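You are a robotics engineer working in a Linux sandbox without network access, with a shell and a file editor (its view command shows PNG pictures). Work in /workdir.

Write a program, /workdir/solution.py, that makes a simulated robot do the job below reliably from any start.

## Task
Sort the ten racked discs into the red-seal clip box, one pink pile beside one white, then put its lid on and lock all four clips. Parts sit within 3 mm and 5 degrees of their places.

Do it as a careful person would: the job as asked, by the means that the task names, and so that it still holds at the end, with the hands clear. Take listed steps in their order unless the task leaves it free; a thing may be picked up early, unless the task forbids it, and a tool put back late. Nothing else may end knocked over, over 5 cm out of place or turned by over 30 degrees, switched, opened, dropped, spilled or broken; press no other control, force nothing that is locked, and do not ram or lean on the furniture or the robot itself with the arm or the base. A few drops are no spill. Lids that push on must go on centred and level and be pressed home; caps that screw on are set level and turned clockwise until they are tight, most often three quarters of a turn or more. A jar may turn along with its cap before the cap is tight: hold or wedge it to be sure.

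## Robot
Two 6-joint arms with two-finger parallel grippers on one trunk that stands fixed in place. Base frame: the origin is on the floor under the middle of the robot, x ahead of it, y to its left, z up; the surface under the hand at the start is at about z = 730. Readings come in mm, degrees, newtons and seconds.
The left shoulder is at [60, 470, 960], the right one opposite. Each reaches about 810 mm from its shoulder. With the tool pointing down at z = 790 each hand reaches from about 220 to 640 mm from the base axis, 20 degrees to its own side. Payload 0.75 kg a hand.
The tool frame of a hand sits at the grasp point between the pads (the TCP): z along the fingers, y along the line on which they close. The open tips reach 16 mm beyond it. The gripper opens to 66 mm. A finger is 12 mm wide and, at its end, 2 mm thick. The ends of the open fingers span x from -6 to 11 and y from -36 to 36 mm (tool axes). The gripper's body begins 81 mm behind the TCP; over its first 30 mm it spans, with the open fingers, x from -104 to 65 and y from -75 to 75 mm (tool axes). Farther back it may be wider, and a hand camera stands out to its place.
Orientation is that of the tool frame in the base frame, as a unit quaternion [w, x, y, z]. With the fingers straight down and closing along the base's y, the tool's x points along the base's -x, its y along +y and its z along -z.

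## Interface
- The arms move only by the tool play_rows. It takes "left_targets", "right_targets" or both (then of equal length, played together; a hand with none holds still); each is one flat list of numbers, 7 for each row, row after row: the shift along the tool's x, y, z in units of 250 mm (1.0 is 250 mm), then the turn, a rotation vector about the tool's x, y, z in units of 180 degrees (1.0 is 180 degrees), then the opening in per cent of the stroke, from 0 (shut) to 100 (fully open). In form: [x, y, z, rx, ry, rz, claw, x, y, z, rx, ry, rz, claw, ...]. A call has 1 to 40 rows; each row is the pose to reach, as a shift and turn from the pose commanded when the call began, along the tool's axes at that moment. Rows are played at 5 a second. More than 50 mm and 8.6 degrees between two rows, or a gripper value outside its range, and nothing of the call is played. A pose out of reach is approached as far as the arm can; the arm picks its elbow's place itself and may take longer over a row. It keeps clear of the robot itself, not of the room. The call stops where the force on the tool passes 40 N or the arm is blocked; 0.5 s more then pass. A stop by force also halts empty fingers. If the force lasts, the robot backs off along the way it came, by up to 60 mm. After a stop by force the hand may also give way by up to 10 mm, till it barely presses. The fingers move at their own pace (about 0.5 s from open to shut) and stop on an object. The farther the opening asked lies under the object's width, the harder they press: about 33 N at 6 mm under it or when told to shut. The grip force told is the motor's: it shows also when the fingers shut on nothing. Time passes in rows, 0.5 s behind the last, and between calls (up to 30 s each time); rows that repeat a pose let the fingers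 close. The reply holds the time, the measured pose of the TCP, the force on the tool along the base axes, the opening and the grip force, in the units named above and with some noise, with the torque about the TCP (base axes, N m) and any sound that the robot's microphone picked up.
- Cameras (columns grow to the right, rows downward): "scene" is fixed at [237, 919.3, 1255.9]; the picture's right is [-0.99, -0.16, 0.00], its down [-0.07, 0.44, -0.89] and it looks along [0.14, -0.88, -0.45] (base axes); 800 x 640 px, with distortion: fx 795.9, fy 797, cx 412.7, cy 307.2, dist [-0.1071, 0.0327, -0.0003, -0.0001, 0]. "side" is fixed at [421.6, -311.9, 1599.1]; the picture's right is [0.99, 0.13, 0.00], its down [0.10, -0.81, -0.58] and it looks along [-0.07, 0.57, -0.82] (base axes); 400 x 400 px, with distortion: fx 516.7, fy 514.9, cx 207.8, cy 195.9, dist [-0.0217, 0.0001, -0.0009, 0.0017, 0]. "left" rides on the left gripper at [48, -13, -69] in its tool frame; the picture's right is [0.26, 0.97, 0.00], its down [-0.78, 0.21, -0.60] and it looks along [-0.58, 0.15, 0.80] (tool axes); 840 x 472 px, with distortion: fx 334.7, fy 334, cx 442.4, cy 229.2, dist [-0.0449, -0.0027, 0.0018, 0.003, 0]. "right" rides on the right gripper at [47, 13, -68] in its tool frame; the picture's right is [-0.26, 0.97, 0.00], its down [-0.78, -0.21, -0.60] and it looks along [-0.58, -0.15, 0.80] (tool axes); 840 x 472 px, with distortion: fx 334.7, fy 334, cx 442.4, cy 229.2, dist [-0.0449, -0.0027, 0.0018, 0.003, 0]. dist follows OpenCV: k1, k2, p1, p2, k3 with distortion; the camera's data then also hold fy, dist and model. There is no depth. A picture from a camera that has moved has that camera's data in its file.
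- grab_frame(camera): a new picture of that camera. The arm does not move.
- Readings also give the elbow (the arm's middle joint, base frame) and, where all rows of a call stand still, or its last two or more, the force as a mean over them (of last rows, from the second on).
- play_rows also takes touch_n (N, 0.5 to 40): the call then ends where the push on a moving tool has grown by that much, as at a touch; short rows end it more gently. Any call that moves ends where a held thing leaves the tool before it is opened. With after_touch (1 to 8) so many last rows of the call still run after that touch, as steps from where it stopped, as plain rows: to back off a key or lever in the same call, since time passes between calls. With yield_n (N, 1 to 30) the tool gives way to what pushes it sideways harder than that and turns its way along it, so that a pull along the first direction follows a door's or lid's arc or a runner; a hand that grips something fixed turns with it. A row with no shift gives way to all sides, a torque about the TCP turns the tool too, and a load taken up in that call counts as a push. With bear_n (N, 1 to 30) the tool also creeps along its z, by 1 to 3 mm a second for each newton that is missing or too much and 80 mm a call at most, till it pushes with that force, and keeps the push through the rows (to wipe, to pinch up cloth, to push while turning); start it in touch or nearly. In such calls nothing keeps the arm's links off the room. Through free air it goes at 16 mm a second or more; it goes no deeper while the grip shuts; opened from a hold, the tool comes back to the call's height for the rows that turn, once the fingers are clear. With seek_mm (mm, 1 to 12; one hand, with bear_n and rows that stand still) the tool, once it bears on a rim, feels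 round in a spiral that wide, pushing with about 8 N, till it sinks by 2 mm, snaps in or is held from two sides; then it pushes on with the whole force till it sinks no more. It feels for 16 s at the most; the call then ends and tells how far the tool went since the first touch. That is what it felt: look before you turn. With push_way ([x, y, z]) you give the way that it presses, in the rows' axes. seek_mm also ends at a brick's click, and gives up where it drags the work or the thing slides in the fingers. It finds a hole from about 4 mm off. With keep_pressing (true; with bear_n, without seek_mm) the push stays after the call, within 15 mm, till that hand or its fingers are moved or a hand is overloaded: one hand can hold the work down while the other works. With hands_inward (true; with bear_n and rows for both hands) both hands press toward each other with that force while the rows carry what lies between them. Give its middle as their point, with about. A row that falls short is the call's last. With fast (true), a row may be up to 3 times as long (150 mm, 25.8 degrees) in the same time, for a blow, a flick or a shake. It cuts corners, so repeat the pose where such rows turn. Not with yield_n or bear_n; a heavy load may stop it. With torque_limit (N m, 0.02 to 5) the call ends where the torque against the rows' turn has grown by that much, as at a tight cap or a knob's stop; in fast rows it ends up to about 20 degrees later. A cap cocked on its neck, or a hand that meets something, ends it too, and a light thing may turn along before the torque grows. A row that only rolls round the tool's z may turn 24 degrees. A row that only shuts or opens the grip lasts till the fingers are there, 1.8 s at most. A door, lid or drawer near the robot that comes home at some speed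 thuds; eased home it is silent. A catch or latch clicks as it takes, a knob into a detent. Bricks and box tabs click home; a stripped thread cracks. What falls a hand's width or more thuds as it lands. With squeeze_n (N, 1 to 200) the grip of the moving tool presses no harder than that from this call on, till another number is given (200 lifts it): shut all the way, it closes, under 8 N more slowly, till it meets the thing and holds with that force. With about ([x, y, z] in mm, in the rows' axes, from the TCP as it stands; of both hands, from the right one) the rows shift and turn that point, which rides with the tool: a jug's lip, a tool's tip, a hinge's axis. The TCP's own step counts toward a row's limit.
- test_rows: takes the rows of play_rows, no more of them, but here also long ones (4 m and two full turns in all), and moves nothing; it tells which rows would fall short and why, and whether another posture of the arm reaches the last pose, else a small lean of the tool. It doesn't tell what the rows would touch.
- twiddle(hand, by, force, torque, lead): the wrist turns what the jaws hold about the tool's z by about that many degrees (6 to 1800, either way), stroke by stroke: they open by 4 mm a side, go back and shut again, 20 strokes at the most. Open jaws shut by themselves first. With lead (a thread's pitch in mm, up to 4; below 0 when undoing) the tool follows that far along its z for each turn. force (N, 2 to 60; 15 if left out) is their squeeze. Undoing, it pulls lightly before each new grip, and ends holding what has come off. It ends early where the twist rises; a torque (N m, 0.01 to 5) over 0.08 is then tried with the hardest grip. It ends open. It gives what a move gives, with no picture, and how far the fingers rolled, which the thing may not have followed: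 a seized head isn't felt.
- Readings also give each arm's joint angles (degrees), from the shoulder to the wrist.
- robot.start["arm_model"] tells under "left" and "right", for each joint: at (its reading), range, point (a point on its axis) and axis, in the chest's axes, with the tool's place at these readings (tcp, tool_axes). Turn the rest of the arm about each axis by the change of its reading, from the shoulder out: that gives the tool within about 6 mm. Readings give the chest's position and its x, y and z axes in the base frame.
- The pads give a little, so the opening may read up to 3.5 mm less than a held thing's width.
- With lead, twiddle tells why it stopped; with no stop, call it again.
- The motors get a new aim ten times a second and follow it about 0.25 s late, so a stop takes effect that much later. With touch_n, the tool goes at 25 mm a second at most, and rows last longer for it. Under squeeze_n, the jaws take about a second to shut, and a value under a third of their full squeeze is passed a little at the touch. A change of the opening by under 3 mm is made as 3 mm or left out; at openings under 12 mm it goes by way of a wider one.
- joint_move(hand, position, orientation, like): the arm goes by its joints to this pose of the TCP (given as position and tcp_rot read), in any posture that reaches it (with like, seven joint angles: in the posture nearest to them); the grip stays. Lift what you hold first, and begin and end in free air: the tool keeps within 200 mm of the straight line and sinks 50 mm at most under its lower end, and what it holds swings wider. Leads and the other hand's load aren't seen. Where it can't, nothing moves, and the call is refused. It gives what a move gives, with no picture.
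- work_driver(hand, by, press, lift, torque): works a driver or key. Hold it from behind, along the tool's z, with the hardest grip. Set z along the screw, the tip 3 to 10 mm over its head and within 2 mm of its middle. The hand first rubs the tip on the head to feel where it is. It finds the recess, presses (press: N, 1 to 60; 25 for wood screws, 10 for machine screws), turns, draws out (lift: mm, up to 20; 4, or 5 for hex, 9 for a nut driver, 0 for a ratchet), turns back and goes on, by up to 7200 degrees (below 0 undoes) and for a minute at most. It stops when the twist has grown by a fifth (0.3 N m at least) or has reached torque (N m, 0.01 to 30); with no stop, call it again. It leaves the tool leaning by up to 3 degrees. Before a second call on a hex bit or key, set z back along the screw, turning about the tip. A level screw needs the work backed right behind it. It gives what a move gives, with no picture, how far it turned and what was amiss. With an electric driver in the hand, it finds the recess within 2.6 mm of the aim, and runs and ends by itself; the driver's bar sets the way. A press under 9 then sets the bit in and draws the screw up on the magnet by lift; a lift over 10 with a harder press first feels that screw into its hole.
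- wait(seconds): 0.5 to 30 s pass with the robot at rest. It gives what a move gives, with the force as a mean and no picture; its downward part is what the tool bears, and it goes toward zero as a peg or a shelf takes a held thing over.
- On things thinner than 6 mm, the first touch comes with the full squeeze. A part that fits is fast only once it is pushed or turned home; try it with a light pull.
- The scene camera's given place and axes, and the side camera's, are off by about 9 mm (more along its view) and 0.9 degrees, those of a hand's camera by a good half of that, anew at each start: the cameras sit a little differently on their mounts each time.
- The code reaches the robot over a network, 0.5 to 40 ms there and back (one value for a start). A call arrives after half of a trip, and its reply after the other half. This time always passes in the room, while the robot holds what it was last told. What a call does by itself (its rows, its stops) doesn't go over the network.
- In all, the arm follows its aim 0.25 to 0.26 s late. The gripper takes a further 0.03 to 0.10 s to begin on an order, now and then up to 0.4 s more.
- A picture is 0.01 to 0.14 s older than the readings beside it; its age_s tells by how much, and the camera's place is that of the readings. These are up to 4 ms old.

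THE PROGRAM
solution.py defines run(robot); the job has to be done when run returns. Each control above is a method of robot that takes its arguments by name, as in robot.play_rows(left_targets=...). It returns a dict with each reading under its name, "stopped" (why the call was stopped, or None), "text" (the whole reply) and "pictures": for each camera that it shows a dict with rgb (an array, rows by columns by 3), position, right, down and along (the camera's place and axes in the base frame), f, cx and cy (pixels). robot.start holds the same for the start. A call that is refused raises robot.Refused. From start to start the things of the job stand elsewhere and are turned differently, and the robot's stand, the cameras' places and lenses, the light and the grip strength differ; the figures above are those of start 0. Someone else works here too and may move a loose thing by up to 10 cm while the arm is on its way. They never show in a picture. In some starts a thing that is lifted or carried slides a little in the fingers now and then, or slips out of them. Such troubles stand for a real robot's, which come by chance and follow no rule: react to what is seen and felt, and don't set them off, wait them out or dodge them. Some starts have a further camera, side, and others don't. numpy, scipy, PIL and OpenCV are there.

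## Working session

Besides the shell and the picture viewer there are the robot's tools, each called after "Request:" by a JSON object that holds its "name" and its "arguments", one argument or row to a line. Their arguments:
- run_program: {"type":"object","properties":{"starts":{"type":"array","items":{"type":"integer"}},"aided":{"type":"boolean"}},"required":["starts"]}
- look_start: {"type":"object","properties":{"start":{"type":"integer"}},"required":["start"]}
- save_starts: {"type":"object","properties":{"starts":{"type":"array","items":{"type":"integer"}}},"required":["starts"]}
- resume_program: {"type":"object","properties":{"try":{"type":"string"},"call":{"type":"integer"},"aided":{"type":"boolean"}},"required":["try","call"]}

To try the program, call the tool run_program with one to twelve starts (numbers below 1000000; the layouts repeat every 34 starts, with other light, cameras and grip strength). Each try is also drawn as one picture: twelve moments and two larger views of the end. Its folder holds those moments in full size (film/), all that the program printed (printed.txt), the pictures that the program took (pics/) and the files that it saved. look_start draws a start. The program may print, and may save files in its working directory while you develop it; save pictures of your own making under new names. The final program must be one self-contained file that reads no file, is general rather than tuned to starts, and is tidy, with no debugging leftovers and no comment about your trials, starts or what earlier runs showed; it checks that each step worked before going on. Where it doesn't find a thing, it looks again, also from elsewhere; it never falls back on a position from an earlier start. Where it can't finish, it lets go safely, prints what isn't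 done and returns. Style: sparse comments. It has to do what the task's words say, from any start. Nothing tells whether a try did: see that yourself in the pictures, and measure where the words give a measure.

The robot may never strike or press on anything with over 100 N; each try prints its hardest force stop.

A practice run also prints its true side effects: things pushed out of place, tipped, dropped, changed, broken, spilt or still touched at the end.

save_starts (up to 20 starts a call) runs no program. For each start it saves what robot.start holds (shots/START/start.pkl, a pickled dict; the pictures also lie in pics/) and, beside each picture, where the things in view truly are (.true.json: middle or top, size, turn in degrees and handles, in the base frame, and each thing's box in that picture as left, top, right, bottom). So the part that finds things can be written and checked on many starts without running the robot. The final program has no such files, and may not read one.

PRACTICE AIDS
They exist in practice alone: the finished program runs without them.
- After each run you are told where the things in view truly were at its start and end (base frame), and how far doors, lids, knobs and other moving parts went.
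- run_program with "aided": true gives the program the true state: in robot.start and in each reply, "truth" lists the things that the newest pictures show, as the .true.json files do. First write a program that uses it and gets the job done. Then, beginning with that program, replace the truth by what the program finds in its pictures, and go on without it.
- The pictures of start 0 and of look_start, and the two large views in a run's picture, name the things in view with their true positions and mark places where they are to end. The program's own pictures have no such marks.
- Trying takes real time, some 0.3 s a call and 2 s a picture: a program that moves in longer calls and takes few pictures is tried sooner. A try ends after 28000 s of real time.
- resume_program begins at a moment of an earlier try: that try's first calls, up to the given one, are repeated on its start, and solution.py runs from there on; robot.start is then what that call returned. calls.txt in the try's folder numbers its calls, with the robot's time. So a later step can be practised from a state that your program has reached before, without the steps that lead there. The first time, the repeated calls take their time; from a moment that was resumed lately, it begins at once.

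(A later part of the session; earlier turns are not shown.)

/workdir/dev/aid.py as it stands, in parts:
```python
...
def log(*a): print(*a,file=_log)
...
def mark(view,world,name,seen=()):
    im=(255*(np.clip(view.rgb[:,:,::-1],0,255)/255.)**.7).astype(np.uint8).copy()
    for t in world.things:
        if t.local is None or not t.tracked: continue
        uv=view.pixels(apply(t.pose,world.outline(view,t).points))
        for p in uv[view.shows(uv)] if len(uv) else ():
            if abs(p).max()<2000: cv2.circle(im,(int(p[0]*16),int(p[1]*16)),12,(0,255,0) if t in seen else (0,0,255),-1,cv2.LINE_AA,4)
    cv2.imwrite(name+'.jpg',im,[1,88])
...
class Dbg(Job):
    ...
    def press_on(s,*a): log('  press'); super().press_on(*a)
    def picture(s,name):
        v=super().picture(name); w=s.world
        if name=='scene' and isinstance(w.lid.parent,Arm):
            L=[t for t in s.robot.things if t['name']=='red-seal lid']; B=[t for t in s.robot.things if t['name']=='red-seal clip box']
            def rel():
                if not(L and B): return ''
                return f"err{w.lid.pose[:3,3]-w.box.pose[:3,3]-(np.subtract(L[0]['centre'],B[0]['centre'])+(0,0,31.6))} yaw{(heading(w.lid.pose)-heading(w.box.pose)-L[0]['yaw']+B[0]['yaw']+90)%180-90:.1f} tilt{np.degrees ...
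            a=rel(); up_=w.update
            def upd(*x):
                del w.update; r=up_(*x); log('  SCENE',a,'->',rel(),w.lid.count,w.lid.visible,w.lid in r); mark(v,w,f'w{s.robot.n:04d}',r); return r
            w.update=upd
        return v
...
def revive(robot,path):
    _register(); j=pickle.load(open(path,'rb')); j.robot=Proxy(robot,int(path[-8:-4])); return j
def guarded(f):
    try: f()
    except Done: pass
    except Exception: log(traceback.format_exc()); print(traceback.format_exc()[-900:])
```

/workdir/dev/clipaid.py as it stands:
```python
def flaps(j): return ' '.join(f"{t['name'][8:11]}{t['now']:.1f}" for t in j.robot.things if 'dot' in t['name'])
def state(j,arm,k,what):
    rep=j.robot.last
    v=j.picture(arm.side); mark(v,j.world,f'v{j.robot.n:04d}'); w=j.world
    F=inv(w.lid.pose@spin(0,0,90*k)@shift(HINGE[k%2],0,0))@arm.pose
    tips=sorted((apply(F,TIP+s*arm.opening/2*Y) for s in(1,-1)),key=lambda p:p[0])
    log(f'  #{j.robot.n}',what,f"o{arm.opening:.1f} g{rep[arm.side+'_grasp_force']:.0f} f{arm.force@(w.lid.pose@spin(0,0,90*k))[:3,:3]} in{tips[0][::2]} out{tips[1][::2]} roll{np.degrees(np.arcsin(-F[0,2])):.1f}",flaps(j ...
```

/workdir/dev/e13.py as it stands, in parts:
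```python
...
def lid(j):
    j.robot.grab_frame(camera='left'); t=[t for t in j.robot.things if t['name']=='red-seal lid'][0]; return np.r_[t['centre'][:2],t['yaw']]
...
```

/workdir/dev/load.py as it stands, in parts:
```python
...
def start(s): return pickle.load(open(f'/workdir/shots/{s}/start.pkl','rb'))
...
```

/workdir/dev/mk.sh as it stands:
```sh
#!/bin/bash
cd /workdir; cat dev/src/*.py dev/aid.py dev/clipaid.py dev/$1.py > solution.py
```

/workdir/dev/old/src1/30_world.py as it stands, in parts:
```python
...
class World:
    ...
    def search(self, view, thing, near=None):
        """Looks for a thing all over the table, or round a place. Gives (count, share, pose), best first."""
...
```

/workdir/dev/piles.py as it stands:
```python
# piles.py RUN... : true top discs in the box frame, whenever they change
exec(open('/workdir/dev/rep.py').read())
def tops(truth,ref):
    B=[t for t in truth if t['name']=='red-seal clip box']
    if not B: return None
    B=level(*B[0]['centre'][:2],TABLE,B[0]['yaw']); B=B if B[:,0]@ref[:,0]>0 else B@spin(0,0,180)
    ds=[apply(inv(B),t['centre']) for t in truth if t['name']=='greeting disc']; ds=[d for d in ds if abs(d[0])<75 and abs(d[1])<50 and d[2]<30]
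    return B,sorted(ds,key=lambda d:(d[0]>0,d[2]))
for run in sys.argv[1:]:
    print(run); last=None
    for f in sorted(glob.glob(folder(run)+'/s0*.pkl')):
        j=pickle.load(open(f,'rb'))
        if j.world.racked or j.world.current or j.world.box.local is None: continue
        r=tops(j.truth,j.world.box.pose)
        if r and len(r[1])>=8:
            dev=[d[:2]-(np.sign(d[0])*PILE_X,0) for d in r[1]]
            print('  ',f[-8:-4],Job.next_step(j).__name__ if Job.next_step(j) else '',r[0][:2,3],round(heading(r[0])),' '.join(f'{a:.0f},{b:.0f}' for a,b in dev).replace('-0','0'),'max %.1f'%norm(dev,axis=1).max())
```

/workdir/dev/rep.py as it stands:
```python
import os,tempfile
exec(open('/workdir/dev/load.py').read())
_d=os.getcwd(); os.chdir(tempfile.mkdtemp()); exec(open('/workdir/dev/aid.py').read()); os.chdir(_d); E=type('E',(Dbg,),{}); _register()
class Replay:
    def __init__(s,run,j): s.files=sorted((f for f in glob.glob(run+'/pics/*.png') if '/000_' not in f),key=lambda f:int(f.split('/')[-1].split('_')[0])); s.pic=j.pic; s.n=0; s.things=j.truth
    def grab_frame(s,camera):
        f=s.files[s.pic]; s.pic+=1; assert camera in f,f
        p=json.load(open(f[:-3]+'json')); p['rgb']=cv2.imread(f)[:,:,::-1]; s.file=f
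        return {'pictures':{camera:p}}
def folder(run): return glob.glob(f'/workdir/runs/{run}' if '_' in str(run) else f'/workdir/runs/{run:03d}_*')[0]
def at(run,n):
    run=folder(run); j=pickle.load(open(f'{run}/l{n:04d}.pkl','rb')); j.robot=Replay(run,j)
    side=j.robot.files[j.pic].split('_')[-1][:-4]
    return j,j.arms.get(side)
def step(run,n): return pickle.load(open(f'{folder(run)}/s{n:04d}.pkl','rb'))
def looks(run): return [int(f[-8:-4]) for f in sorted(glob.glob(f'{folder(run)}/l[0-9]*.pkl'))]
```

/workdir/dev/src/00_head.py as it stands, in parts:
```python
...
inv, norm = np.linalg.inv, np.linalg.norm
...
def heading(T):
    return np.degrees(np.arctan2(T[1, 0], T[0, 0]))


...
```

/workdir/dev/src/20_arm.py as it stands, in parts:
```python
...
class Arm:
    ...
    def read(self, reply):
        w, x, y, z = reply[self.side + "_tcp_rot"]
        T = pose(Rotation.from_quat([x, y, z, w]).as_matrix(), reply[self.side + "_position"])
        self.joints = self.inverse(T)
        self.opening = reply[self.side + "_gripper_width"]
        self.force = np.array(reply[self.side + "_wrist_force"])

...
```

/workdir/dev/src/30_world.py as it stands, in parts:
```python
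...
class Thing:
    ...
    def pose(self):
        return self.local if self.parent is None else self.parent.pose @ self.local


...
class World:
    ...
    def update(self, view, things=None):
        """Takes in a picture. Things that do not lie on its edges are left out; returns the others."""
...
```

```bash
cd /workdir; ls dev/*.py; grep -l revive dev/*.py; ls -t dev/*.py | head -5; for f in $(grep -l revive dev/*.py | grep -v aid.py | xargs ls -t | head -2); do echo "--- $f"; cat $f; done; ls runs/089_start96 | head -20; ls runs/089_start96/s04*.pkl
```

```text
dev/a1.py
dev/a10.py
dev/a2.py
dev/a3.py
dev/a4.py
dev/a5.py
dev/a6.py
dev/a7.py
dev/a8.py
dev/a9.py
dev/aid.py
dev/base0.py
dev/clipaid.py
dev/clipstat.py
dev/clipstat2.py
dev/cyc.py
dev/discs.py
dev/e1.py
dev/e10.py
dev/e11.py
dev/e12.py
dev/e13.py
dev/e14.py
dev/e15.py
dev/e16.py
dev/e17.py
dev/e18.py
dev/e19.py
dev/e2.py
dev/e20.py
dev/e21.py
dev/e22.py
dev/e23.py
dev/e24.py
dev/e3.py
dev/e4.py
dev/e5.py
dev/e6.py
dev/e7.py
dev/e8.py
dev/e9.py
dev/full.py
dev/jolt.py
dev/kraw.py
dev/kst.py
dev/kstat.py
dev/lay.py
dev/load.py
dev/mont.py
dev/p1.py
dev/p2.py
dev/p3.py
dev/p4.py
dev/p5.py
dev/p6.py
dev/p7.py
dev/p8.py
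dev/phase.py
dev/piles.py
dev/plot.py
dev/rep.py
dev/seat.py
dev/smoke.py
dev/sub.py
dev/summ.py
dev/sumr.py
dev/sweep.py
dev/t1.py
dev/t_113.py
dev/t_131.py
dev/t_bad.py
dev/t_bench.py
dev/t_f.py
dev/t_fin.py
dev/t_flaps.py
dev/t_force.py
dev/t_haze.py
dev/t_haze2.py
dev/t_jolt.py
dev/t_jolt2.py
dev/t_lays.py
dev/t_lays2.py
dev/t_lean.py
dev/t_let.py
dev/t_mount.py
dev/t_mount2.py
dev/t_mount3.py
dev/t_mount4.py
dev/t_plan.py
dev/t_plan2.py
dev/t_rack.py
dev/t_rackfp.py
dev/t_rackfp2.py
dev/t_sc.py
dev/t_sc2.py
dev/t_search.py
dev/t_seat.py
dev/t_slid.py
dev/t_slip.py
dev/t_slip2.py
dev/t_survey.py
dev/t_wall.py
dev/t_wall2.py
dev/t_wall3.py
dev/t_wall4.py
dev/t_wall5.py
dev/t_wall6.py
dev/tile.py
dev/vis0.py
dev/aid.py
dev/cyc.py
dev/e10.py
dev/e12.py
dev/e13.py
dev/e15.py
dev/e16.py
dev/e17.py
dev/e18.py
dev/e19.py
dev/e22.py
dev/e5.py
dev/e6.py
dev/e7.py
dev/e9.py
dev/jolt.py
dev/p1.py
dev/p2.py
dev/p3.py
dev/p4.py
dev/p5.py
dev/p6.py
dev/sweep.py
dev/aid.py
dev/smoke.py
dev/p8.py
dev/t_seat.py
dev/t_lean.py
--- dev/p5.py
class E(Dbg):
    on=False
    def state(j,arm):
        j.robot.grab_frame(camera='scene'); T=j.robot.things
        B=[t for t in T if t['name']=='red-seal clip box']
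        if not B: return None
        B=B[0]; F=level(*B['centre'],B['yaw']); ds=sorted((apply(inv(F),t['centre']) for t in T if t['name']=='greeting disc'),key=lambda p:(p[0]>0,p[2]))
        return F,B['tilt'],np.array([np.mean([d[:2] for d in ds if d[0]*s>0] or [[np.nan]*2],0) for s in (1,-1)])
    def send(s,arm,commands,openings,pressing=False):
        try: Dbg.send(s,arm,commands,openings,pressing)
        except Trouble as e:
            if s.on: s.trace.append('TR:'+str(e)[-40:])
            raise
        rep=s.robot.reply
        if s.on:
            g=rep[arm.side+'_grasp_force']
            if s.again and pressing and g>12 and not s.faked: s.clicks+=1; s.faked=True
            n=s.state(arm)
            if n and s.prev:
                d,a=gap(s.prev[0],n[0]); sl=np.nanmax(norm(n[2]-s.prev[2],axis=1))
                F=inv(s.L0)@arm.pose; tin=min((apply(F,TIP+q*arm.opening/2*Y) for q in(1,-1)),key=lambda p:p[0]); bx=(s.L0[:3,:3].T@(n[0]-s.first[0])[:3,3])[0]
                if d>2.5 or a>1.5 or sl>1.9 or 'click' in rep['text'] or (not s.again): s.trace.append(f"|{s.robot.n-s.n0} o{arm.opening:.1f}/{arm.asked:.1f} g{g:.0f} f{arm.force[2]:.0f} in{tin[0]:.1f},{tin[2]:.1f} b{bx:.0f}"+(f'[{d:.0f}mm {a:.0f}d t{n[1]} s{sl:.1f}]' if d>2.5 or a>1.5 or sl>1.9 or n[1]>0 else '')+'C'*('click' in rep['text']))
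            s.prev=n or s.prev
    def approach(s,arm,*a):
        super().approach(arm,*a); s.on=True; s.first=s.prev=s.state(arm); s.trace=[]; s.n0=s.robot.n; s.faked=False; s.c0=s.clicks; s.L0=s.world.lid.pose
    def squeeze_flap(s,arm,k,plan):
        s.L0=s.world.lid.pose@spin(0,0,90*k)@shift(HINGE[k%2],0,0); s.again=k in s.done; s.done.add(k); s.what=f'{arm.side[0]} k{k} {np.round(plan)}'; return super().squeeze_flap(arm,k,plan)
def trials(robot,run,n,rounds):
    j=revive(robot,f'/workdir/runs/{run}/s{n:04d}.pkl'); j.__class__=E; j.done=set(); j.nv=0; j.again=False; j.save=lambda name:0
    for r in range(rounds):
        j.open_clips={0,1,2,3}; j.tries=[0]*4
        for a in j.arms.values(): a.whim=2.0*(r>0)
        for _ in range(6):
            if not j.open_clips: break
            j.first=None
            try: j.lock_clip()
            except Trouble as e: log('J TROUBLE',e); j.on=False; j.withdraw()
            j.on=False
            if j.first and j.prev:
                log('J',j.what,'%.0fmm %.0fd'%gap(j.first[0],j.prev[0]),'slip %.1f'%np.nanmax(norm(j.prev[2]-j.first[2],axis=1)),' '.join(j.trace),[t['now'] for t in j.robot.things if 'dot' in t['name'] and 2<abs(t['now'])<89] or '')
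STATES={583:('063_start113',505),548:('062_start111',474),647:('060_start114',517),572:('060_start103',446)}
def run(robot):
    t=robot.start['time_s']; guarded(lambda: trials(robot,*STATES[min(STATES,key=lambda k:abs(k-t))],3))
--- dev/p6.py
class E(Dbg):
    def state(j):
        j.robot.grab_frame(camera='scene'); T=j.robot.things
        B=[t for t in T if t['name']=='red-seal clip box'][0]; F=level(*B['centre'],B['yaw'])
        ds=sorted((apply(inv(F),t['centre']) for t in T if t['name']=='greeting disc'),key=lambda p:(p[0]>0,p[2]))
        return F,np.array([np.mean([d[:2] for d in ds if d[0]*s>0] or [[np.nan]*2],0) for s in (1,-1)])
    def cycles(j,name,x,y,roll,opening,press,n):
        w=j.world; arm=j.arms['left']
        grips=[level(x,y,-2,yaw)@spin(roll,0,0)@DOWN@shift(*-TIP-(opening/2*Y*s if roll else 0*Y)) for yaw in range(0,360,90) for s in (1,-1)]
        grips=[G for G in grips if min(apply(G,TIP+q*opening/2*Y)[2] for q in (1,-1))>-2.1]
        best=choose(arm,Room(w,[w.lid,w.box]),[(0,[w.lid.pose@G,up(45)@w.lid.pose@G],G) for G in grips],opening)
        goal=lambda h=45: up(h)@w.lid.pose@best[1]
        j.arrive(arm,goal,w.lid,opening); j.approach(arm,goal,(24,),[w.lid]); j.straight(arm,goal(5),step=4)
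        prev=j.state(); out=[]
        for i in range(n):
            seq=((5,0),(0,1),(0,1),(0,1),(12,0),(12,0))*6
            try: j.push(arm,[arm.bearing(goal(h),-f*press*Z) for h,f in seq],[opening]*36)
            except Trouble as e: out.append('TR')
            now=j.state(); d,a=gap(prev[0],now[0]); sl=np.nanmax(norm(now[1]-prev[1],axis=1)); prev=now
            out.append(f'[{d:.0f}mm {a:.0f}d s{sl:.1f}]' if d>2.9 or a>2.5 or sl>1.5 else '.')
            if d>5 or a>5 or out[-2:-1]==['TR']: break
        RES.setdefault(name,[]).append(''.join(out)); j.rise(arm,45,step=9); w.doubt(w.lid,4*RESTING); j.look(arm)
RES={}
def trials(robot,run,n):
    j=revive(robot,f'/workdir/runs/{run}/s{n:04d}.pkl'); j.__class__=E; j.save=lambda name:0
    for r in range(4):
        for m in MODES:
            try: j.cycles(*m)
            except Trouble as e: log('J TROUBLE',e); j.withdraw()
    for k,v in RES.items(): log('J',k,'|'.join(v))
MODES=[(f'{x},{y},{f}',x,y,18,30,f,5) for x,y,f in ((35,0,20),(0,6,20),(35,0,12))]
STATES={583:('063_start113',505),548:('062_start111',474),647:('060_start114',517),572:('060_start103',446)}
def run(robot):
    t=robot.start['time_s']; guarded(lambda: trials(robot,*STATES[min(STATES,key=lambda k:abs(k-t))]))
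calls.txt
film
film.png
l0026.pkl
l0028.pkl
l0030.pkl
l0032.pkl
l0035.pkl
l0037.pkl
l0040.pkl
l0043.pkl
l0046.pkl
l0053.pkl
l0055.pkl
l0059.pkl
l0063.pkl
l0070.pkl
l0074.pkl
l0076.pkl
l0080.pkl
runs/089_start96/s0459.pkl
runs/089_start96/s0479.pkl
runs/089_start96/s0498.pkl
```

```bash
cd /workdir; cat > dev/res.py <<'E'
import glob
def run(robot):
    t=robot.start['time_s']; P=robot.start['left_position']; c=[]
    for run_,n in STATES:
        j=revive(robot,f'/workdir/runs/{run_}/s{n:04d}.pkl')
        tt=float(re.search(rf'== #{n} \w+ t=(\d+)',open(f'/workdir/runs/{run_}/log.txt').read()).group(1))
        c.append((abs(tt-t)+norm(j.arms['left'].pose[:3,3]-P)/20,run_,j))
    _,r,j=min(c,key=lambda c:c[0]); log('resumed',r); j.stop_at=STOP; guarded(j.work)
STOP='lock_clip'
STATES=[('089_start96',479),('089_start109',473),('089_start128',489),('089_start132',479),('089_start147',507),('089_start114',456),('089_start131',584),('089_start87',458)]
E
dev/mk.sh res; grep -n "pick_lid" runs/089_start*/log.txt | head -12
```

```text
runs/089_start109/log.txt:221:== #473 pick_lid t=553 wall=537,98,-0.6,s15 
runs/089_start109/log.txt:240:== #517 pick_lid t=632 wall=536,96,-0.8,s15 
runs/089_start114/log.txt:191:== #456 pick_lid t=510 wall=629,102,0.4,s11 
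runs/089_start128/log.txt:222:== #489 pick_lid t=556 wall=585,185,-0.2,s9 
runs/089_start131/log.txt:271:== #584 pick_lid t=751 wall=727,99,0.3,s25 
runs/089_start132/log.txt:232:== #479 pick_lid t=558 wall=630,118,-0.6,s12 
runs/089_start132/log.txt:247:== #516 pick_lid t=606 wall=630,119,-0.6,s12 
runs/089_start147/log.txt:226:== #507 pick_lid t=577 wall=626,12,-0.8,s11 
runs/089_start147/log.txt:241:== #544 pick_lid t=625 wall=627,12,-0.8,s11 
runs/089_start87/log.txt:197:== #458 pick_lid t=536 wall=586,64,-0.8,s11 
runs/089_start96/log.txt:192:== #479 pick_lid t=561 wall=631,14,-0.8,s13 
runs/089_start96/log.txt:211:== #530 pick_lid t=630 wall=631,14,-0.8,s13 
```

Request:
{"name": "resume_program", "arguments": {
  "try": "089_start96",
  "call": 479,
  "aided": true
}}

```text
start 96: the program ran to its end; ended at 597 s after 27 calls; force stops 0; side effects: red box/cap is still touched; picture: runs/090_start96/film.png
truly, at the start (base frame, mm): red-seal clip box middle [362.0, -11.0, 760.0], turned 8.0 degrees; greeting disc middle [383.0, 224.0, 775.0], turned -99.0 degrees; greeting disc middle [418.0, 219.0, 775.0], turned -99.0 degrees; greeting disc middle [454.0, 213.0, 775.0], turned -99.0 degrees; greeting disc middle [489.0, 207.0, 775.0], turned -99.0 degrees; greeting disc middle [525.0, 201.0, 775.0], turned -99.0 degrees; greeting disc middle [295.0, -158.0, 775.0], turned -101.0 degrees; greeting disc middle [330.0, -164.0, 775.0], turned -101.0 degrees; greeting disc middle [365.0, -171.0, 775.0], turned -101.0 degrees; greeting disc middle [401.0, -178.0, 775.0], turned -101.0 degrees; greeting disc middle [436.0, -185.0, 775.0], turned -101.0 degrees; red-seal lid middle [530.0, 26.0, 776.0], turned -91.0 degrees; disc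 rack middle [365.0, -171.0, 744.0], turned -101.0 degrees; red lid four-dot clip middle [465.0, 27.0, 780.0], turned to 0.0 degrees (shut 90.0, open 0.0); disc rack middle [454.0, 213.0, 744.0], turned -99.0 degrees; red lid three-dot clip middle [531.0, 118.0, 780.0], turned to 0.0 degrees (shut 90.0, open 0.0)
truly, at the end (base frame, mm): red-seal clip box middle [362.0, -11.0, 760.0], turned 8.0 degrees; greeting disc middle [398.0, -6.0, 733.0], turned -89.0 degrees; greeting disc middle [327.0, -17.0, 733.0], turned -75.0 degrees; greeting disc middle [397.0, -7.0, 736.0], turned -88.0 degrees; greeting disc middle [397.0, -7.0, 734.0], turned -86.0 degrees; greeting disc middle [326.0, -16.0, 735.0], turned -75.0 degrees; greeting disc middle [327.0, -16.0, 736.0], turned -74.0 degrees; greeting disc middle [396.0, -6.0, 740.0], turned -90.0 degrees; greeting disc middle [327.0, -17.0, 737.0], turned -75.0 degrees; greeting disc middle [396.0, -6.0, 739.0], turned -92.0 degrees; greeting disc middle [397.0, -7.0, 737.0], turned -88.0 degrees; red-seal lid middle [360.0, -15.0, 806.0], turned -176.0 degrees; red lid one-dot clip middle [268.0, -22.0, 812.0], turned to 0.0 degrees (shut 90.0, open 0.0); red lid four-dot clip middle [355.0, 50.0, 806.0], turned to 0.0 degrees (shut 90.0, open 0.0); red lid two-dot clip middle [365.0, -79.0, 814.0], turned to 0.0 degrees (shut 90.0, open 0.0); red lid three-dot clip middle [452.0, -7.0, 807.0], turned to 0.0 degrees (shut 90.0, open 0.0)
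truly, parts that move: red lid four-dot clip turns from 90 (shut) to 0 (open) degrees: 0 at the start, 0 to 0 on the way, 0 at the end; red lid three-dot clip turns from 90 (shut) to 0 (open) degrees: 0 at the start, 0 to 0 on the way, 0 at the end; red lid one-dot clip turns from 90 (shut) to 0 (open) degrees: 0 at the start, 0 to 0 on the way, 0 at the end; red lid two-dot clip turns from 90 (shut) to 0 (open) degrees: 0 at the start, 0 to 0 on the way, 0 at the end
0, in work
    self.next_step()()
    ~~~~~~~~~~~~~~~~^^
  File "solution.py", line 2149, in step
    try: f()
         ~^^
  File "solution.py", line 1899, in lay_lid
    self.approach(arm, goal, (12,))
    ~~~~~~~~~~~~~^^^^^^^^^^^^^^^^^^
  File "solution.py", line 1534, in approach
    aimed, seen = goal(height), self.look(arm)
                                ~~~~~~~~~^^^^^
  File "solution.py", line 2116, in look
    s.save(f'l{s.robot.n+1:04d}')
    ~~~~~~^^^^^^^^^^^^^^^^^^^^^^^
  File "solution.py", line 2114, in save
    r=s.robot; s.robot=None; v=s.__dict__.pop('view',None); s.pic=r.pic; s.truth=r.things; _register(); pickle.dump(s,open(name+'.pkl','wb')); s.robot=r; s.view=v
                                                                                                        ~~~~~~~~~~~^^^^^^^^^^^^^^^^^^^^^^^^^^
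AttributeError: Can't get local object 'Dbg.picture.<locals>.upd'
```

```bash
cd /workdir; python3 - <<'E'
p='dev/aid.py'; s=open(p).read()
a=s.index("    def picture(s,name):\n        v=super().picture(name); w=s.world"); b=s.index("    most=7")
s=s[:a]+'''    def picture(s,name):
        v=super().picture(name); w=s.world
        if name=='scene' and isinstance(w.lid.parent,Arm):
            import copy
            L=[t for t in s.robot.things if t['name']=='red-seal lid']; B=[t for t in s.robot.things if t['name']=='red-seal clip box']
            def rel(w):
                if not(L and B): return ''
                return f"err{w.lid.pose[:3,3]-w.box.pose[:3,3]-(np.subtract(L[0]['centre'],B[0]['centre'])+(0,0,31.6))} yaw{(heading(w.lid.pose)-heading(w.box.pose)-L[0]['yaw']+B[0]['yaw']+90)%180-90:.1f} tilt{np.degrees(np.arccos(w.lid.pose[2,2])):.1f} T{L[0]['tilt']}"
            w2=copy.deepcopy(w); r=w2.update(v,w2.loose); log('  SCENE',rel(w),'->',rel(w2),w2.lid.count,w2.lid.visible,w2.lid in r); mark(v,w2,f'w{s.robot.n:04d}',r)
        return v
'''+s[b:]
open(p,'w').write(s)
E
dev/mk.sh res; sed -n '/^    def update/,/^    def follow_slide/p' dev/src/30_world.py
```

```text
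    def update(self, view, things=None):
        """Takes in a picture. Things that do not lie on its edges are left out; returns the others."""
        things = [t for t in things or self.things if t.local is not None and t.tracked]
        for thing in things:
            if thing.parent is None:
                self.doubt(thing, 0.12 * RESTING)
        while things:
            state, cover = self.fit(view, things)
            bad = [t for t in things if t.share < 0.55 and t.count]
            if not bad:
                self.accept(state, cover)
                break
            things.remove(min(bad, key=lambda t: t.share))
        self.predict(view)
        return [t for t in things if t.count >= (10 if t.kind == "disc" else 16)]

    def accept(self, state, cover):
        self.cover = (cover + cover.T) / 2
        for key, block in self.block.items():
            if isinstance(key, Arm):
                key.error += state[block]
            elif key.local is not None:
                key.local = key.local @ twist(state[block])

    def read_colours(self, view, seen):
        eye, grey = view.pose[:3, 3], np.median(view.channels["red"][::4, ::4])
        for disc, T in self.standing():
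            if (self.disc if disc is self.current else disc.rack) not in seen:
                continue
            P = apply(T, FACE)
            keep = view.shows(view.pixels(P)) & ~self.hidden(eye, P) & (P[:, 2] > TABLE + RACK[2] + 6)
            if keep.sum() >= 6 and view.breadth(T) > 9:
                weight = keep.mean() * min(view.breadth(T), 40)
                disc.red += weight * np.clip(view.median("red", P[keep]) - grey, -0.05, 0.25)
                disc.weight += weight

    def follow_slide(self, view, thing):
```

Request:
{"name": "resume_program", "arguments": {
  "try": "089_start96",
  "call": 479,
  "aided": true
}}

```text
start 96: the program ran to its end; ended at 679 s after 92 calls; force stops 0; side effects: none; picture: runs/091_start96/film.png
truly, at the start (base frame, mm): red-seal clip box middle [362.0, -11.0, 760.0], turned 8.0 degrees; greeting disc middle [383.0, 224.0, 775.0], turned -99.0 degrees; greeting disc middle [418.0, 219.0, 775.0], turned -99.0 degrees; greeting disc middle [454.0, 213.0, 775.0], turned -99.0 degrees; greeting disc middle [489.0, 207.0, 775.0], turned -99.0 degrees; greeting disc middle [525.0, 201.0, 775.0], turned -99.0 degrees; greeting disc middle [295.0, -158.0, 775.0], turned -101.0 degrees; greeting disc middle [330.0, -164.0, 775.0], turned -101.0 degrees; greeting disc middle [365.0, -171.0, 775.0], turned -101.0 degrees; greeting disc middle [401.0, -178.0, 775.0], turned -101.0 degrees; greeting disc middle [436.0, -185.0, 775.0], turned -101.0 degrees; red-seal lid middle [530.0, 26.0, 776.0], turned -91.0 degrees; disc rack middle [365.0, -171.0, 744.0], turned -101.0 degrees; red lid four-dot clip middle [465.0, 27.0, 780.0], turned to 0.0 degrees (shut 90.0, open 0.0); disc rack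 middle [454.0, 213.0, 744.0], turned -99.0 degrees; red lid three-dot clip middle [531.0, 118.0, 780.0], turned to 0.0 degrees (shut 90.0, open 0.0)
truly, at the end (base frame, mm): red-seal clip box middle [366.0, -7.0, 760.0], turned 7.0 degrees; greeting disc middle [402.0, -2.0, 733.0], turned -90.0 degrees; greeting disc middle [331.0, -12.0, 733.0], turned -76.0 degrees; greeting disc middle [402.0, -3.0, 736.0], turned -89.0 degrees; greeting disc middle [402.0, -3.0, 734.0], turned -88.0 degrees; greeting disc middle [331.0, -11.0, 735.0], turned -76.0 degrees; greeting disc middle [331.0, -11.0, 736.0], turned -75.0 degrees; greeting disc middle [400.0, -2.0, 740.0], turned -92.0 degrees; greeting disc middle [331.0, -12.0, 737.0], turned -76.0 degrees; greeting disc middle [400.0, -2.0, 739.0], turned -93.0 degrees; greeting disc middle [402.0, -3.0, 737.0], turned -89.0 degrees; red-seal lid middle [366.0, -7.0, 792.0], turned -173.0 degrees; red lid two-dot clip middle [374.0, -71.0, 795.0], turned to 0.0 degrees (shut 90.0, open 0.0); red lid three-dot clip middle [458.0, 4.0, 795.0], turned to 0.0 degrees (shut 90.0, open 0.0); red lid four-dot clip middle [359.0, 58.0, 795.0], turned to 0.0 degrees (shut 90.0, open 0.0); red lid one-dot clip middle [275.0, -17.0, 795.0], turned to 0.0 degrees (shut 90.0, open 0.0)
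truly, parts that move: red lid four-dot clip turns from 90 (shut) to 0 (open) degrees: 0 at the start, 0 to 0 on the way, 0 at the end; red lid three-dot clip turns from 90 (shut) to 0 (open) degrees: 0 at the start, 0 to 0 on the way, 0 at the end; red lid one-dot clip turns from 90 (shut) to 0 (open) degrees: 0 at the start, 0 to 0 on the way, 0 at the end; red lid two-dot clip turns from 90 (shut) to 0 (open) degrees: 0 at the start, 0 to 0 on the way, 0 at the end
```

```bash
cd /workdir; cat > dev/lidlog.sh <<'E'
for d in "$@"; do echo "--- $d"; awk '/== #[0-9]+ pick_lid/{p=1} /== #[0-9]+ lock_clip/{p=0} p' runs/$d/log.txt | grep -E "^==|SCENE|misfit|shove|press|TROUBLE|heard|stopp|Traceback|Error" | cut -c1-210; done
E
chmod +x dev/lidlog.sh; dev/lidlog.sh 091_start96
```

```text
--- 091_start96
== #479 pick_lid t=0 wall=631,14,-0.8,s13 
== #498 lay_lid t=582 wall=631,14,-0.8,s13 
  SCENE err[0.1 1.1 1.9] yaw1.0 tilt1.0 T2 -> err[0.2 1.  1.5] yaw0.8 tilt1.2 T2 99 112 True
== #516 seat_lid t=608 wall=631,14,-0.8,s13 
  misfit 3.5 [-1.1 -1.3  3.5  3.2] true off[-3.   0.4  2. ] yaw-1.0 T1 box[362.0, -12.0] 8.0
  shove
  misfit 3.4 [-1.2 -0.2  2.4  3.4] true off[-0.1 -1.   2. ] yaw0.0 T1 box[362.0, -12.0] 8.0
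  shove
  misfit 1.0 [-1.  -0.8 -0.2  0. ] true off[0.1 1.  0. ] yaw0.0 T0 box[364.0, -10.0] 7.0
  shove
   #565 play_rows None ['heard: snap']
  misfit 1.1 [-1.1 -1.  -0.3 -0.2] true off[0. 0. 0.] yaw0.0 T0 box[366.0, -7.0] 7.0
```

Request:
{"name": "resume_program", "arguments": {
  "try": "089_start109",
  "call": 473,
  "aided": true
}}

```text
start 109: the program ran to its end; ended at 637 s after 52 calls; force stops 0; side effects: none; picture: runs/092_start109/film.png
truly, at the start (base frame, mm): red-seal clip box middle [284.0, 128.0, 760.0], turned -117.0 degrees; greeting disc middle [242.0, 355.0, 775.0], turned -107.0 degrees; greeting disc middle [276.0, 344.0, 775.0], turned -107.0 degrees; greeting disc middle [310.0, 333.0, 775.0], turned -107.0 degrees; greeting disc middle [345.0, 323.0, 775.0], turned -107.0 degrees; greeting disc middle [379.0, 312.0, 775.0], turned -107.0 degrees; greeting disc middle [328.0, -128.0, 775.0], turned -83.0 degrees; greeting disc middle [364.0, -124.0, 775.0], turned -83.0 degrees; greeting disc middle [400.0, -119.0, 775.0], turned -83.0 degrees; greeting disc middle [436.0, -115.0, 775.0], turned -83.0 degrees; greeting disc middle [471.0, -111.0, 775.0], turned -83.0 degrees; red-seal lid middle [457.0, 100.0, 776.0], turned -82.0 degrees; red lid one-dot clip middle [470.0, 8.0, 780.0], turned to 0.0 degrees (shut 90.0, open 0.0); red lid four-dot clip middle [393.0, 90.0, 780.0], turned to 0.0 degrees (shut 90.0, open 0.0); disc rack middle [400.0, -119.0, 744.0], turned -83.0 degrees; red lid three-dot clip middle [443.0, 191.0, 780.0], turned to 0.0 degrees (shut 90.0, open 0.0)
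truly, at the end (base frame, mm): red-seal clip box middle [286.0, 123.0, 760.0], turned -117.0 degrees; greeting disc middle [302.0, 155.0, 734.0], turned 161.0 degrees; greeting disc middle [271.0, 90.0, 736.0], turned -19.0 degrees; greeting disc middle [301.0, 155.0, 736.0], turned -35.0 degrees; greeting disc middle [302.0, 155.0, 733.0], turned -34.0 degrees; greeting disc middle [270.0, 91.0, 733.0], turned -19.0 degrees; greeting disc middle [269.0, 91.0, 737.0], turned -42.0 degrees; greeting disc middle [301.0, 155.0, 737.0], turned 6.0 degrees; greeting disc middle [271.0, 91.0, 735.0], turned -62.0 degrees; greeting disc middle [302.0, 155.0, 739.0], turned 11.0 degrees; greeting disc middle [302.0, 155.0, 740.0], turned 10.0 degrees; red-seal lid middle [286.0, 123.0, 792.0], turned 63.0 degrees; red lid two-dot clip middle [228.0, 152.0, 795.0], turned to 0.0 degrees (shut 90.0, open 0.0); red lid one-dot clip middle [328.0, 205.0, 795.0], turned to 0.0 degrees (shut 90.0, open 0.0); red lid four-dot clip middle [344.0, 94.0, 795.0], turned to 0.0 degrees (shut 90.0, open 0.0); red lid three-dot clip middle [245.0, 40.0, 795.0], turned to 0.0 degrees (shut 90.0, open 0.0)
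truly, parts that move: red lid one-dot clip turns from 90 (shut) to 0 (open) degrees: 0 at the start, 0 to 0 on the way, 0 at the end; red lid four-dot clip turns from 90 (shut) to 0 (open) degrees: 0 at the start, 0 to 0 on the way, 0 at the end; red lid three-dot clip turns from 90 (shut) to 0 (open) degrees: 0 at the start, 0 to 0 on the way, 0 at the end; red lid two-dot clip turns from 90 (shut) to 0 (open) degrees: 0 at the start, 0 to 0 on the way, 0 at the end
```

Request:
{"name": "resume_program", "arguments": {
  "try": "089_start128",
  "call": 489,
  "aided": true
}}

```text
start 128: the program ran to its end; ended at 638 s after 66 calls; force stops 0; side effects: none; picture: runs/093_start128/film.png
truly, at the start (base frame, mm): red-seal clip box middle [340.0, 207.0, 760.0], turned 117.0 degrees; greeting disc middle [258.0, 397.0, 775.0], turned -87.0 degrees; greeting disc middle [294.0, 399.0, 775.0], turned -87.0 degrees; greeting disc middle [330.0, 400.0, 775.0], turned -87.0 degrees; greeting disc middle [366.0, 402.0, 775.0], turned -87.0 degrees; greeting disc middle [402.0, 403.0, 775.0], turned -87.0 degrees; greeting disc middle [372.0, -50.0, 775.0], turned -88.0 degrees; greeting disc middle [408.0, -49.0, 775.0], turned -88.0 degrees; greeting disc middle [444.0, -48.0, 775.0], turned -88.0 degrees; greeting disc middle [480.0, -47.0, 775.0], turned -88.0 degrees; greeting disc middle [516.0, -45.0, 775.0], turned -88.0 degrees; red-seal lid middle [513.0, 184.0, 776.0], turned -108.0 degrees; disc rack middle [330.0, 400.0, 744.0], turned -87.0 degrees; red lid one-dot clip middle [485.0, 96.0, 780.0], turned to 0.0 degrees (shut 90.0, open 0.0); disc rack middle [444.0, -48.0, 744.0], turned -88.0 degrees; red lid three-dot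 clip middle [541.0, 272.0, 780.0], turned to 0.0 degrees (shut 90.0, open 0.0)
truly, at the end (base frame, mm): red-seal clip box middle [340.0, 206.0, 760.0], turned 117.0 degrees; greeting disc middle [324.0, 238.0, 734.0], turned -144.0 degrees; greeting disc middle [356.0, 175.0, 733.0], turned -159.0 degrees; greeting disc middle [325.0, 238.0, 736.0], turned -145.0 degrees; greeting disc middle [324.0, 238.0, 733.0], turned -145.0 degrees; greeting disc middle [356.0, 175.0, 735.0], turned -142.0 degrees; greeting disc middle [324.0, 237.0, 739.0], turned -172.0 degrees; greeting disc middle [356.0, 174.0, 737.0], turned 5.0 degrees; greeting disc middle [324.0, 238.0, 737.0], turned 176.0 degrees; greeting disc middle [325.0, 237.0, 740.0], turned 174.0 degrees; red-seal lid middle [340.0, 206.0, 792.0], turned -63.0 degrees; red lid four-dot clip middle [282.0, 176.0, 795.0], turned to 0.0 degrees (shut 90.0, open 0.0); red lid one-dot clip middle [383.0, 124.0, 795.0], turned to 0.0 degrees (shut 90.0, open 0.0); red lid two-dot clip middle [398.0, 236.0, 795.0], turned to 0.0 degrees (shut 90.0, open 0.0); red lid three-dot clip middle [298.0, 288.0, 795.0], turned to 0.0 degrees (shut 90.0, open 0.0); lid block middle [513.0, 184.0, 752.0], turned -108.0 degrees
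truly, parts that move: red lid one-dot clip turns from 90 (shut) to 0 (open) degrees: 0 at the start, 0 to 0 on the way, 0 at the end; red lid three-dot clip turns from 90 (shut) to 0 (open) degrees: 0 at the start, 0 to 0 on the way, 0 at the end; red lid four-dot clip turns from 90 (shut) to 0 (open) degrees: 0 at the start, 0 to 0 on the way, 0 at the end; red lid two-dot clip turns from 90 (shut) to 0 (open) degrees: 0 at the start, 0 to 0 on the way, 0 at the end
```

Request:
{"name": "resume_program", "arguments": {
  "try": "089_start132",
  "call": 479,
  "aided": true
}}

```text
start 132: the program ran to its end; ended at 628 s after 55 calls; force stops 0; side effects: none; picture: runs/094_start132/film.png
truly, at the start (base frame, mm): red-seal clip box middle [386.0, 133.0, 760.0], turned -77.0 degrees; greeting disc middle [333.0, 296.0, 775.0], turned -84.0 degrees; greeting disc middle [369.0, 300.0, 775.0], turned -84.0 degrees; greeting disc middle [405.0, 304.0, 775.0], turned -84.0 degrees; greeting disc middle [441.0, 308.0, 775.0], turned -84.0 degrees; greeting disc middle [476.0, 312.0, 775.0], turned -84.0 degrees; greeting disc middle [352.0, -79.0, 775.0], turned -93.0 degrees; greeting disc middle [388.0, -81.0, 775.0], turned -93.0 degrees; greeting disc middle [424.0, -83.0, 775.0], turned -93.0 degrees; greeting disc middle [460.0, -85.0, 775.0], turned -93.0 degrees; greeting disc middle [496.0, -87.0, 775.0], turned -93.0 degrees; red-seal lid middle [558.0, 124.0, 776.0], turned -106.0 degrees; disc rack middle [424.0, -83.0, 744.0], turned -93.0 degrees; red lid one-dot clip middle [533.0, 35.0, 780.0], turned to 0.0 degrees (shut 90.0, open 0.0); disc rack middle [405.0, 304.0, 744.0], turned -84.0 degrees; red lid four-dot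 clip middle [496.0, 142.0, 780.0], turned to 0.0 degrees (shut 90.0, open 0.0)
truly, at the end (base frame, mm): red-seal clip box middle [386.0, 133.0, 760.0], turned -77.0 degrees; greeting disc middle [378.0, 166.0, 733.0], turned -159.0 degrees; greeting disc middle [394.0, 97.0, 733.0], turned 21.0 degrees; greeting disc middle [378.0, 167.0, 736.0], turned -159.0 degrees; greeting disc middle [378.0, 165.0, 734.0], turned -159.0 degrees; greeting disc middle [394.0, 99.0, 736.0], turned 21.0 degrees; greeting disc middle [394.0, 99.0, 737.0], turned -9.0 degrees; greeting disc middle [378.0, 167.0, 740.0], turned 160.0 degrees; greeting disc middle [395.0, 98.0, 735.0], turned -24.0 degrees; greeting disc middle [377.0, 167.0, 737.0], turned 159.0 degrees; greeting disc middle [378.0, 167.0, 739.0], turned 92.0 degrees; red-seal lid middle [386.0, 133.0, 792.0], turned -77.0 degrees; red lid four-dot clip middle [323.0, 118.0, 795.0], turned to 0.0 degrees (shut 90.0, open 0.0); red lid two-dot clip middle [449.0, 147.0, 795.0], turned to 0.0 degrees (shut 90.0, open 0.0); red lid three-dot clip middle [365.0, 222.0, 795.0], turned to 0.0 degrees (shut 90.0, open 0.0); red lid one-dot clip middle [407.0, 43.0, 795.0], turned to 0.0 degrees (shut 90.0, open 0.0)
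truly, parts that move: red lid one-dot clip turns from 90 (shut) to 0 (open) degrees: 0 at the start, 0 to 0 on the way, 0 at the end; red lid four-dot clip turns from 90 (shut) to 0 (open) degrees: 0 at the start, 0 to 0 on the way, 0 at the end; red lid three-dot clip turns from 90 (shut) to 0 (open) degrees: 0 at the start, 0 to 0 on the way, 0 at the end; red lid two-dot clip turns from 90 (shut) to 0 (open) degrees: 0 at the start, 0 to 0 on the way, 0 at the end
```

Request:
{"name": "resume_program", "arguments": {
  "try": "089_start147",
  "call": 507,
  "aided": true
}}

```text
start 147: the program ran to its end; ended at 661 s after 66 calls; force stops 0; side effects: none; picture: runs/095_start147/film.png
truly, at the start (base frame, mm): red-seal clip box middle [365.0, 33.0, 760.0], turned 25.0 degrees; greeting disc middle [292.0, 302.0, 775.0], turned -111.0 degrees; greeting disc middle [325.0, 289.0, 775.0], turned -111.0 degrees; greeting disc middle [359.0, 276.0, 775.0], turned -111.0 degrees; greeting disc middle [392.0, 263.0, 775.0], turned -111.0 degrees; greeting disc middle [426.0, 250.0, 775.0], turned -111.0 degrees; greeting disc middle [434.0, -159.0, 775.0], turned -88.0 degrees; greeting disc middle [470.0, -157.0, 775.0], turned -88.0 degrees; greeting disc middle [506.0, -156.0, 775.0], turned -88.0 degrees; greeting disc middle [542.0, -154.0, 775.0], turned -88.0 degrees; greeting disc middle [578.0, -153.0, 775.0], turned -88.0 degrees; red-seal lid middle [542.0, 19.0, 776.0], turned -93.0 degrees; red lid four-dot clip middle [477.0, 22.0, 780.0], turned to 0.0 degrees (shut 90.0, open 0.0); disc rack middle [359.0, 276.0, 744.0], turned -111.0 degrees; red lid three-dot clip middle [546.0, 111.0, 780.0], turned to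 0.0 degrees (shut 90.0, open 0.0); lid block middle [542.0, 19.0, 752.0], turned -93.0 degrees
truly, at the end (base frame, mm): red-seal clip box middle [366.0, 34.0, 760.0], turned 24.0 degrees; greeting disc middle [399.0, 48.0, 734.0], turned -72.0 degrees; greeting disc middle [334.0, 18.0, 733.0], turned -58.0 degrees; greeting disc middle [399.0, 49.0, 736.0], turned -73.0 degrees; greeting disc middle [399.0, 49.0, 733.0], turned -73.0 degrees; greeting disc middle [334.0, 19.0, 735.0], turned -59.0 degrees; greeting disc middle [334.0, 19.0, 737.0], turned -58.0 degrees; greeting disc middle [399.0, 49.0, 740.0], turned -74.0 degrees; greeting disc middle [334.0, 19.0, 736.0], turned 106.0 degrees; greeting disc middle [399.0, 47.0, 737.0], turned -73.0 degrees; greeting disc middle [399.0, 49.0, 739.0], turned 122.0 degrees; red-seal lid middle [366.0, 34.0, 792.0], turned -156.0 degrees; red lid two-dot clip middle [393.0, -25.0, 795.0], turned to 0.0 degrees (shut 90.0, open 0.0); red lid one-dot clip middle [282.0, -4.0, 795.0], turned to 0.0 degrees (shut 90.0, open 0.0); red lid four-dot clip middle [339.0, 93.0, 795.0], turned to 0.0 degrees (shut 90.0, open 0.0); red lid three-dot clip middle [450.0, 72.0, 795.0], turned to 0.0 degrees (shut 90.0, open 0.0)
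truly, parts that move: red lid four-dot clip turns from 90 (shut) to 0 (open) degrees: 0 at the start, 0 to 0 on the way, 0 at the end; red lid three-dot clip turns from 90 (shut) to 0 (open) degrees: 0 at the start, 0 to 0 on the way, 0 at the end; red lid one-dot clip turns from 90 (shut) to 0 (open) degrees: 0 at the start, 0 to 0 on the way, 0 at the end; red lid two-dot clip turns from 90 (shut) to 0 (open) degrees: 0 at the start, 0 to 0 on the way, 0 at the end
```

```bash
cd /workdir; dev/lidlog.sh 092_start109 093_start128 094_start132 095_start147
```

```text
--- 092_start109
== #473 pick_lid t=0 wall=537,98,-0.6,s15 
== #488 lay_lid t=569 wall=537,98,-0.6,s15 
  SCENE err[ 1.6 -2.1  4.8] yaw0.8 tilt0.4 T2 -> err[ 0.7 -1.2  3.5] yaw0.3 tilt1.4 T2 108 126 True
== #505 seat_lid t=604 wall=537,98,-0.6,s15 
  misfit 0.4 [0.  0.2 0.3 0.4] true off[-2.7  0.9  2. ] yaw0.0 T1 box[285.0, 126.0] -116.0
  shove
   #519 play_rows None ['heard: snap']
  misfit 1.6 [-1.6 -1.  -1.1 -0.4] true off[0. 0. 0.] yaw0.0 T0 box[286.0, 123.0] -117.0
--- 093_start128
== #489 pick_lid t=0 wall=585,185,-0.2,s9 
== #507 lay_lid t=577 wall=585,186,-0.2,s9 
  SCENE err[-1.4 -1.7  2.4] yaw-0.6 tilt1.0 T2 -> err[-0.3 -1.5  0.9] yaw-0.5 tilt1.5 T2 143 148 True
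== #525 seat_lid t=598 wall=585,186,-0.3,s9 
  misfit 3.9 [0.  0.5 3.4 3.9] true off[-1.3 -0.4  2. ] yaw1.0 T1 box[340.0, 206.0] 117.0
  shove
  misfit 1.1 [-0.5 -0.5  1.1  1.1] true off[0. 0. 0.] yaw0.0 T0 box[340.0, 206.0] 117.0
  press
   #548 play_rows None ['heard: snap']
  misfit 0.7 [0.2 0.6 0.3 0.7] true off[0. 0. 0.] yaw0.0 T0 box[340.0, 206.0] 117.0
--- 094_start132
== #479 pick_lid t=0 wall=630,118,-0.6,s12 
== #494 lay_lid t=578 wall=630,118,-0.6,s12 
  SCENE err[-0.9  0.8  2.9] yaw-1.3 tilt1.3 T2 -> err[-0.9  0.8  2.6] yaw-1.2 tilt1.4 T2 97 140 True
== #506 seat_lid t=592 wall=630,118,-0.6,s12 
  misfit 3.4 [ 3.4  3.2 -0.7 -0.9] true off[0.2 1.  2. ] yaw1.0 T1 box[386.0, 133.0] -77.0
  shove
  misfit 0.7 [ 0.7  0.5 -0.4 -0.6] true off[-1.2 -0.7  0. ] yaw0.0 T0 box[386.0, 133.0] -77.0
  press
   #527 play_rows None ['heard: snap']
  misfit 0.5 [ 0.2  0.5 -0.3 -0. ] true off[0. 0. 0.] yaw0.0 T0 box[386.0, 133.0] -77.0
--- 095_start147
== #507 pick_lid t=0 wall=626,12,-0.8,s11 
== #525 lay_lid t=596 wall=627,12,-0.8,s11 
  SCENE err[ 0.3 -0.2  1. ] yaw0.9 tilt1.1 T1 -> err[ 0.3 -0.2  1. ] yaw0.9 tilt1.1 T1 64 130 False
== #537 seat_lid t=614 wall=627,12,-0.8,s11 
  misfit 6.2 [ 2.7 -0.4  6.2  3.2] true off[-1.4  1.8  3. ] yaw-1.0 T2 box[365.0, 34.0] 25.0
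  shove
  misfit 3.5 [ 2.5 -0.2  3.5  0.8] true off[0.4 0.9 2. ] yaw-1.0 T2 box[365.0, 34.0] 25.0
  shove
   #567 play_rows None ['heard: snap']
  misfit 1.0 [ 0.1 -0.2  1.   0.7] true off[ 0. -0. -0.] yaw0.0 T0 box[366.0, 34.0] 24.0
```

```bash
cd /workdir; dev/mk.sh full; cp -r dev/src dev/src_bak_ctx13; cat dev/sumr.py; cat dev/t_fin.py
```

```text
# sumr.py RUN : one short block per start
exec(open('/workdir/dev/rep.py').read())
exec(open('/workdir/dev/piles.py').read().split('for run in')[0].split('\n',2)[2])
for d in sorted(glob.glob(f'/workdir/runs/{int(sys.argv[1]):03d}_*')):
    if sys.argv[2:] and d.split('start')[-1] not in sys.argv[2:]: continue
    L=open(d+'/log.txt').read().split('\n'); steps=[l for l in L if l.startswith('==')]
    print(d.split('/')[-1],'steps',len(steps),' '.join(steps[-1].split()[1:4]),'misfit',[l.split()[1] for l in L if 'misfit' in l][::1],'heard',re.findall(r"heard: ([a-z, ]+)",' '.join(L)))
    n=''
    for l in L:
        if l.startswith('=='): n=' '.join(l.split()[1:3])
        if 'TROUBLE' in l or 'Error' in l: print('    ',n,l[:110])
    o=[]; last=None
    for f in sorted(glob.glob(d+'/s0*.pkl')):
        j=pickle.load(open(f,'rb'))
        if j.world.racked or j.world.current or j.world.box.local is None: continue
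        r=tops(j.truth,j.world.box.pose)
        if r and len(r[1])>=8:
            dev=[p[:2]-(np.sign(p[0])*PILE_X,0) for p in r[1]]; mv='' if last is None else '(%.0fmm %.0fd)'%gap(last,r[0]); last=r[0]
            o.append(f'{Job.next_step(j).__name__[:6] if Job.next_step(j) else ""}{mv}:{norm(dev,axis=1).max():.1f}')
            if len(o)==1: first=dev
    if o: print('    ',' '.join(o)); [print('      ',' '.join(f'{a:.0f},{b:.0f}' for a,b in x).replace('-0','0')) for x in (first,dev)]
exec(open('/workdir/dev/rep.py').read())
exec(open('/workdir/dev/piles.py').read().split('for run in')[0].split('\n',2)[2])
# end state of each whole run: deviation from place, and from own pile's mean
rows=[]
for d in sorted(glob.glob('/workdir/runs/06[0-4]_*')):
    fs=sorted(glob.glob(d+'/s0*.pkl')); res=[]
    for f in fs:
        try: j=pickle.load(open(f,'rb'))
        except Exception as e: continue
        if j.world.racked or j.world.current or j.world.box.local is None: continue
        r=tops(j.truth,j.world.box.pose)
        if r and len(r[1])>=8:
            P=np.array([p[:2] for p in r[1]]); s=np.sign(P[:,0]); dev=P-np.c_[s*35.8,0*s]
            rel=np.vstack([P[s==k]-P[s==k].mean(0) for k in (1,-1)])
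            res.append((norm(dev,axis=1).max(),norm(rel,axis=1).max()))
    if res: rows.append((*res[0],*np.median(res[-2:],0))); print(d.split('/')[-1],np.round(rows[-1],1),end=' | ')
R=np.array(rows); print('\n',len(R),'>3:',(R>3).mean(0).round(2),'>4',(R>4).mean(0).round(2),'>6',(R>6).mean(0).round(2))
```

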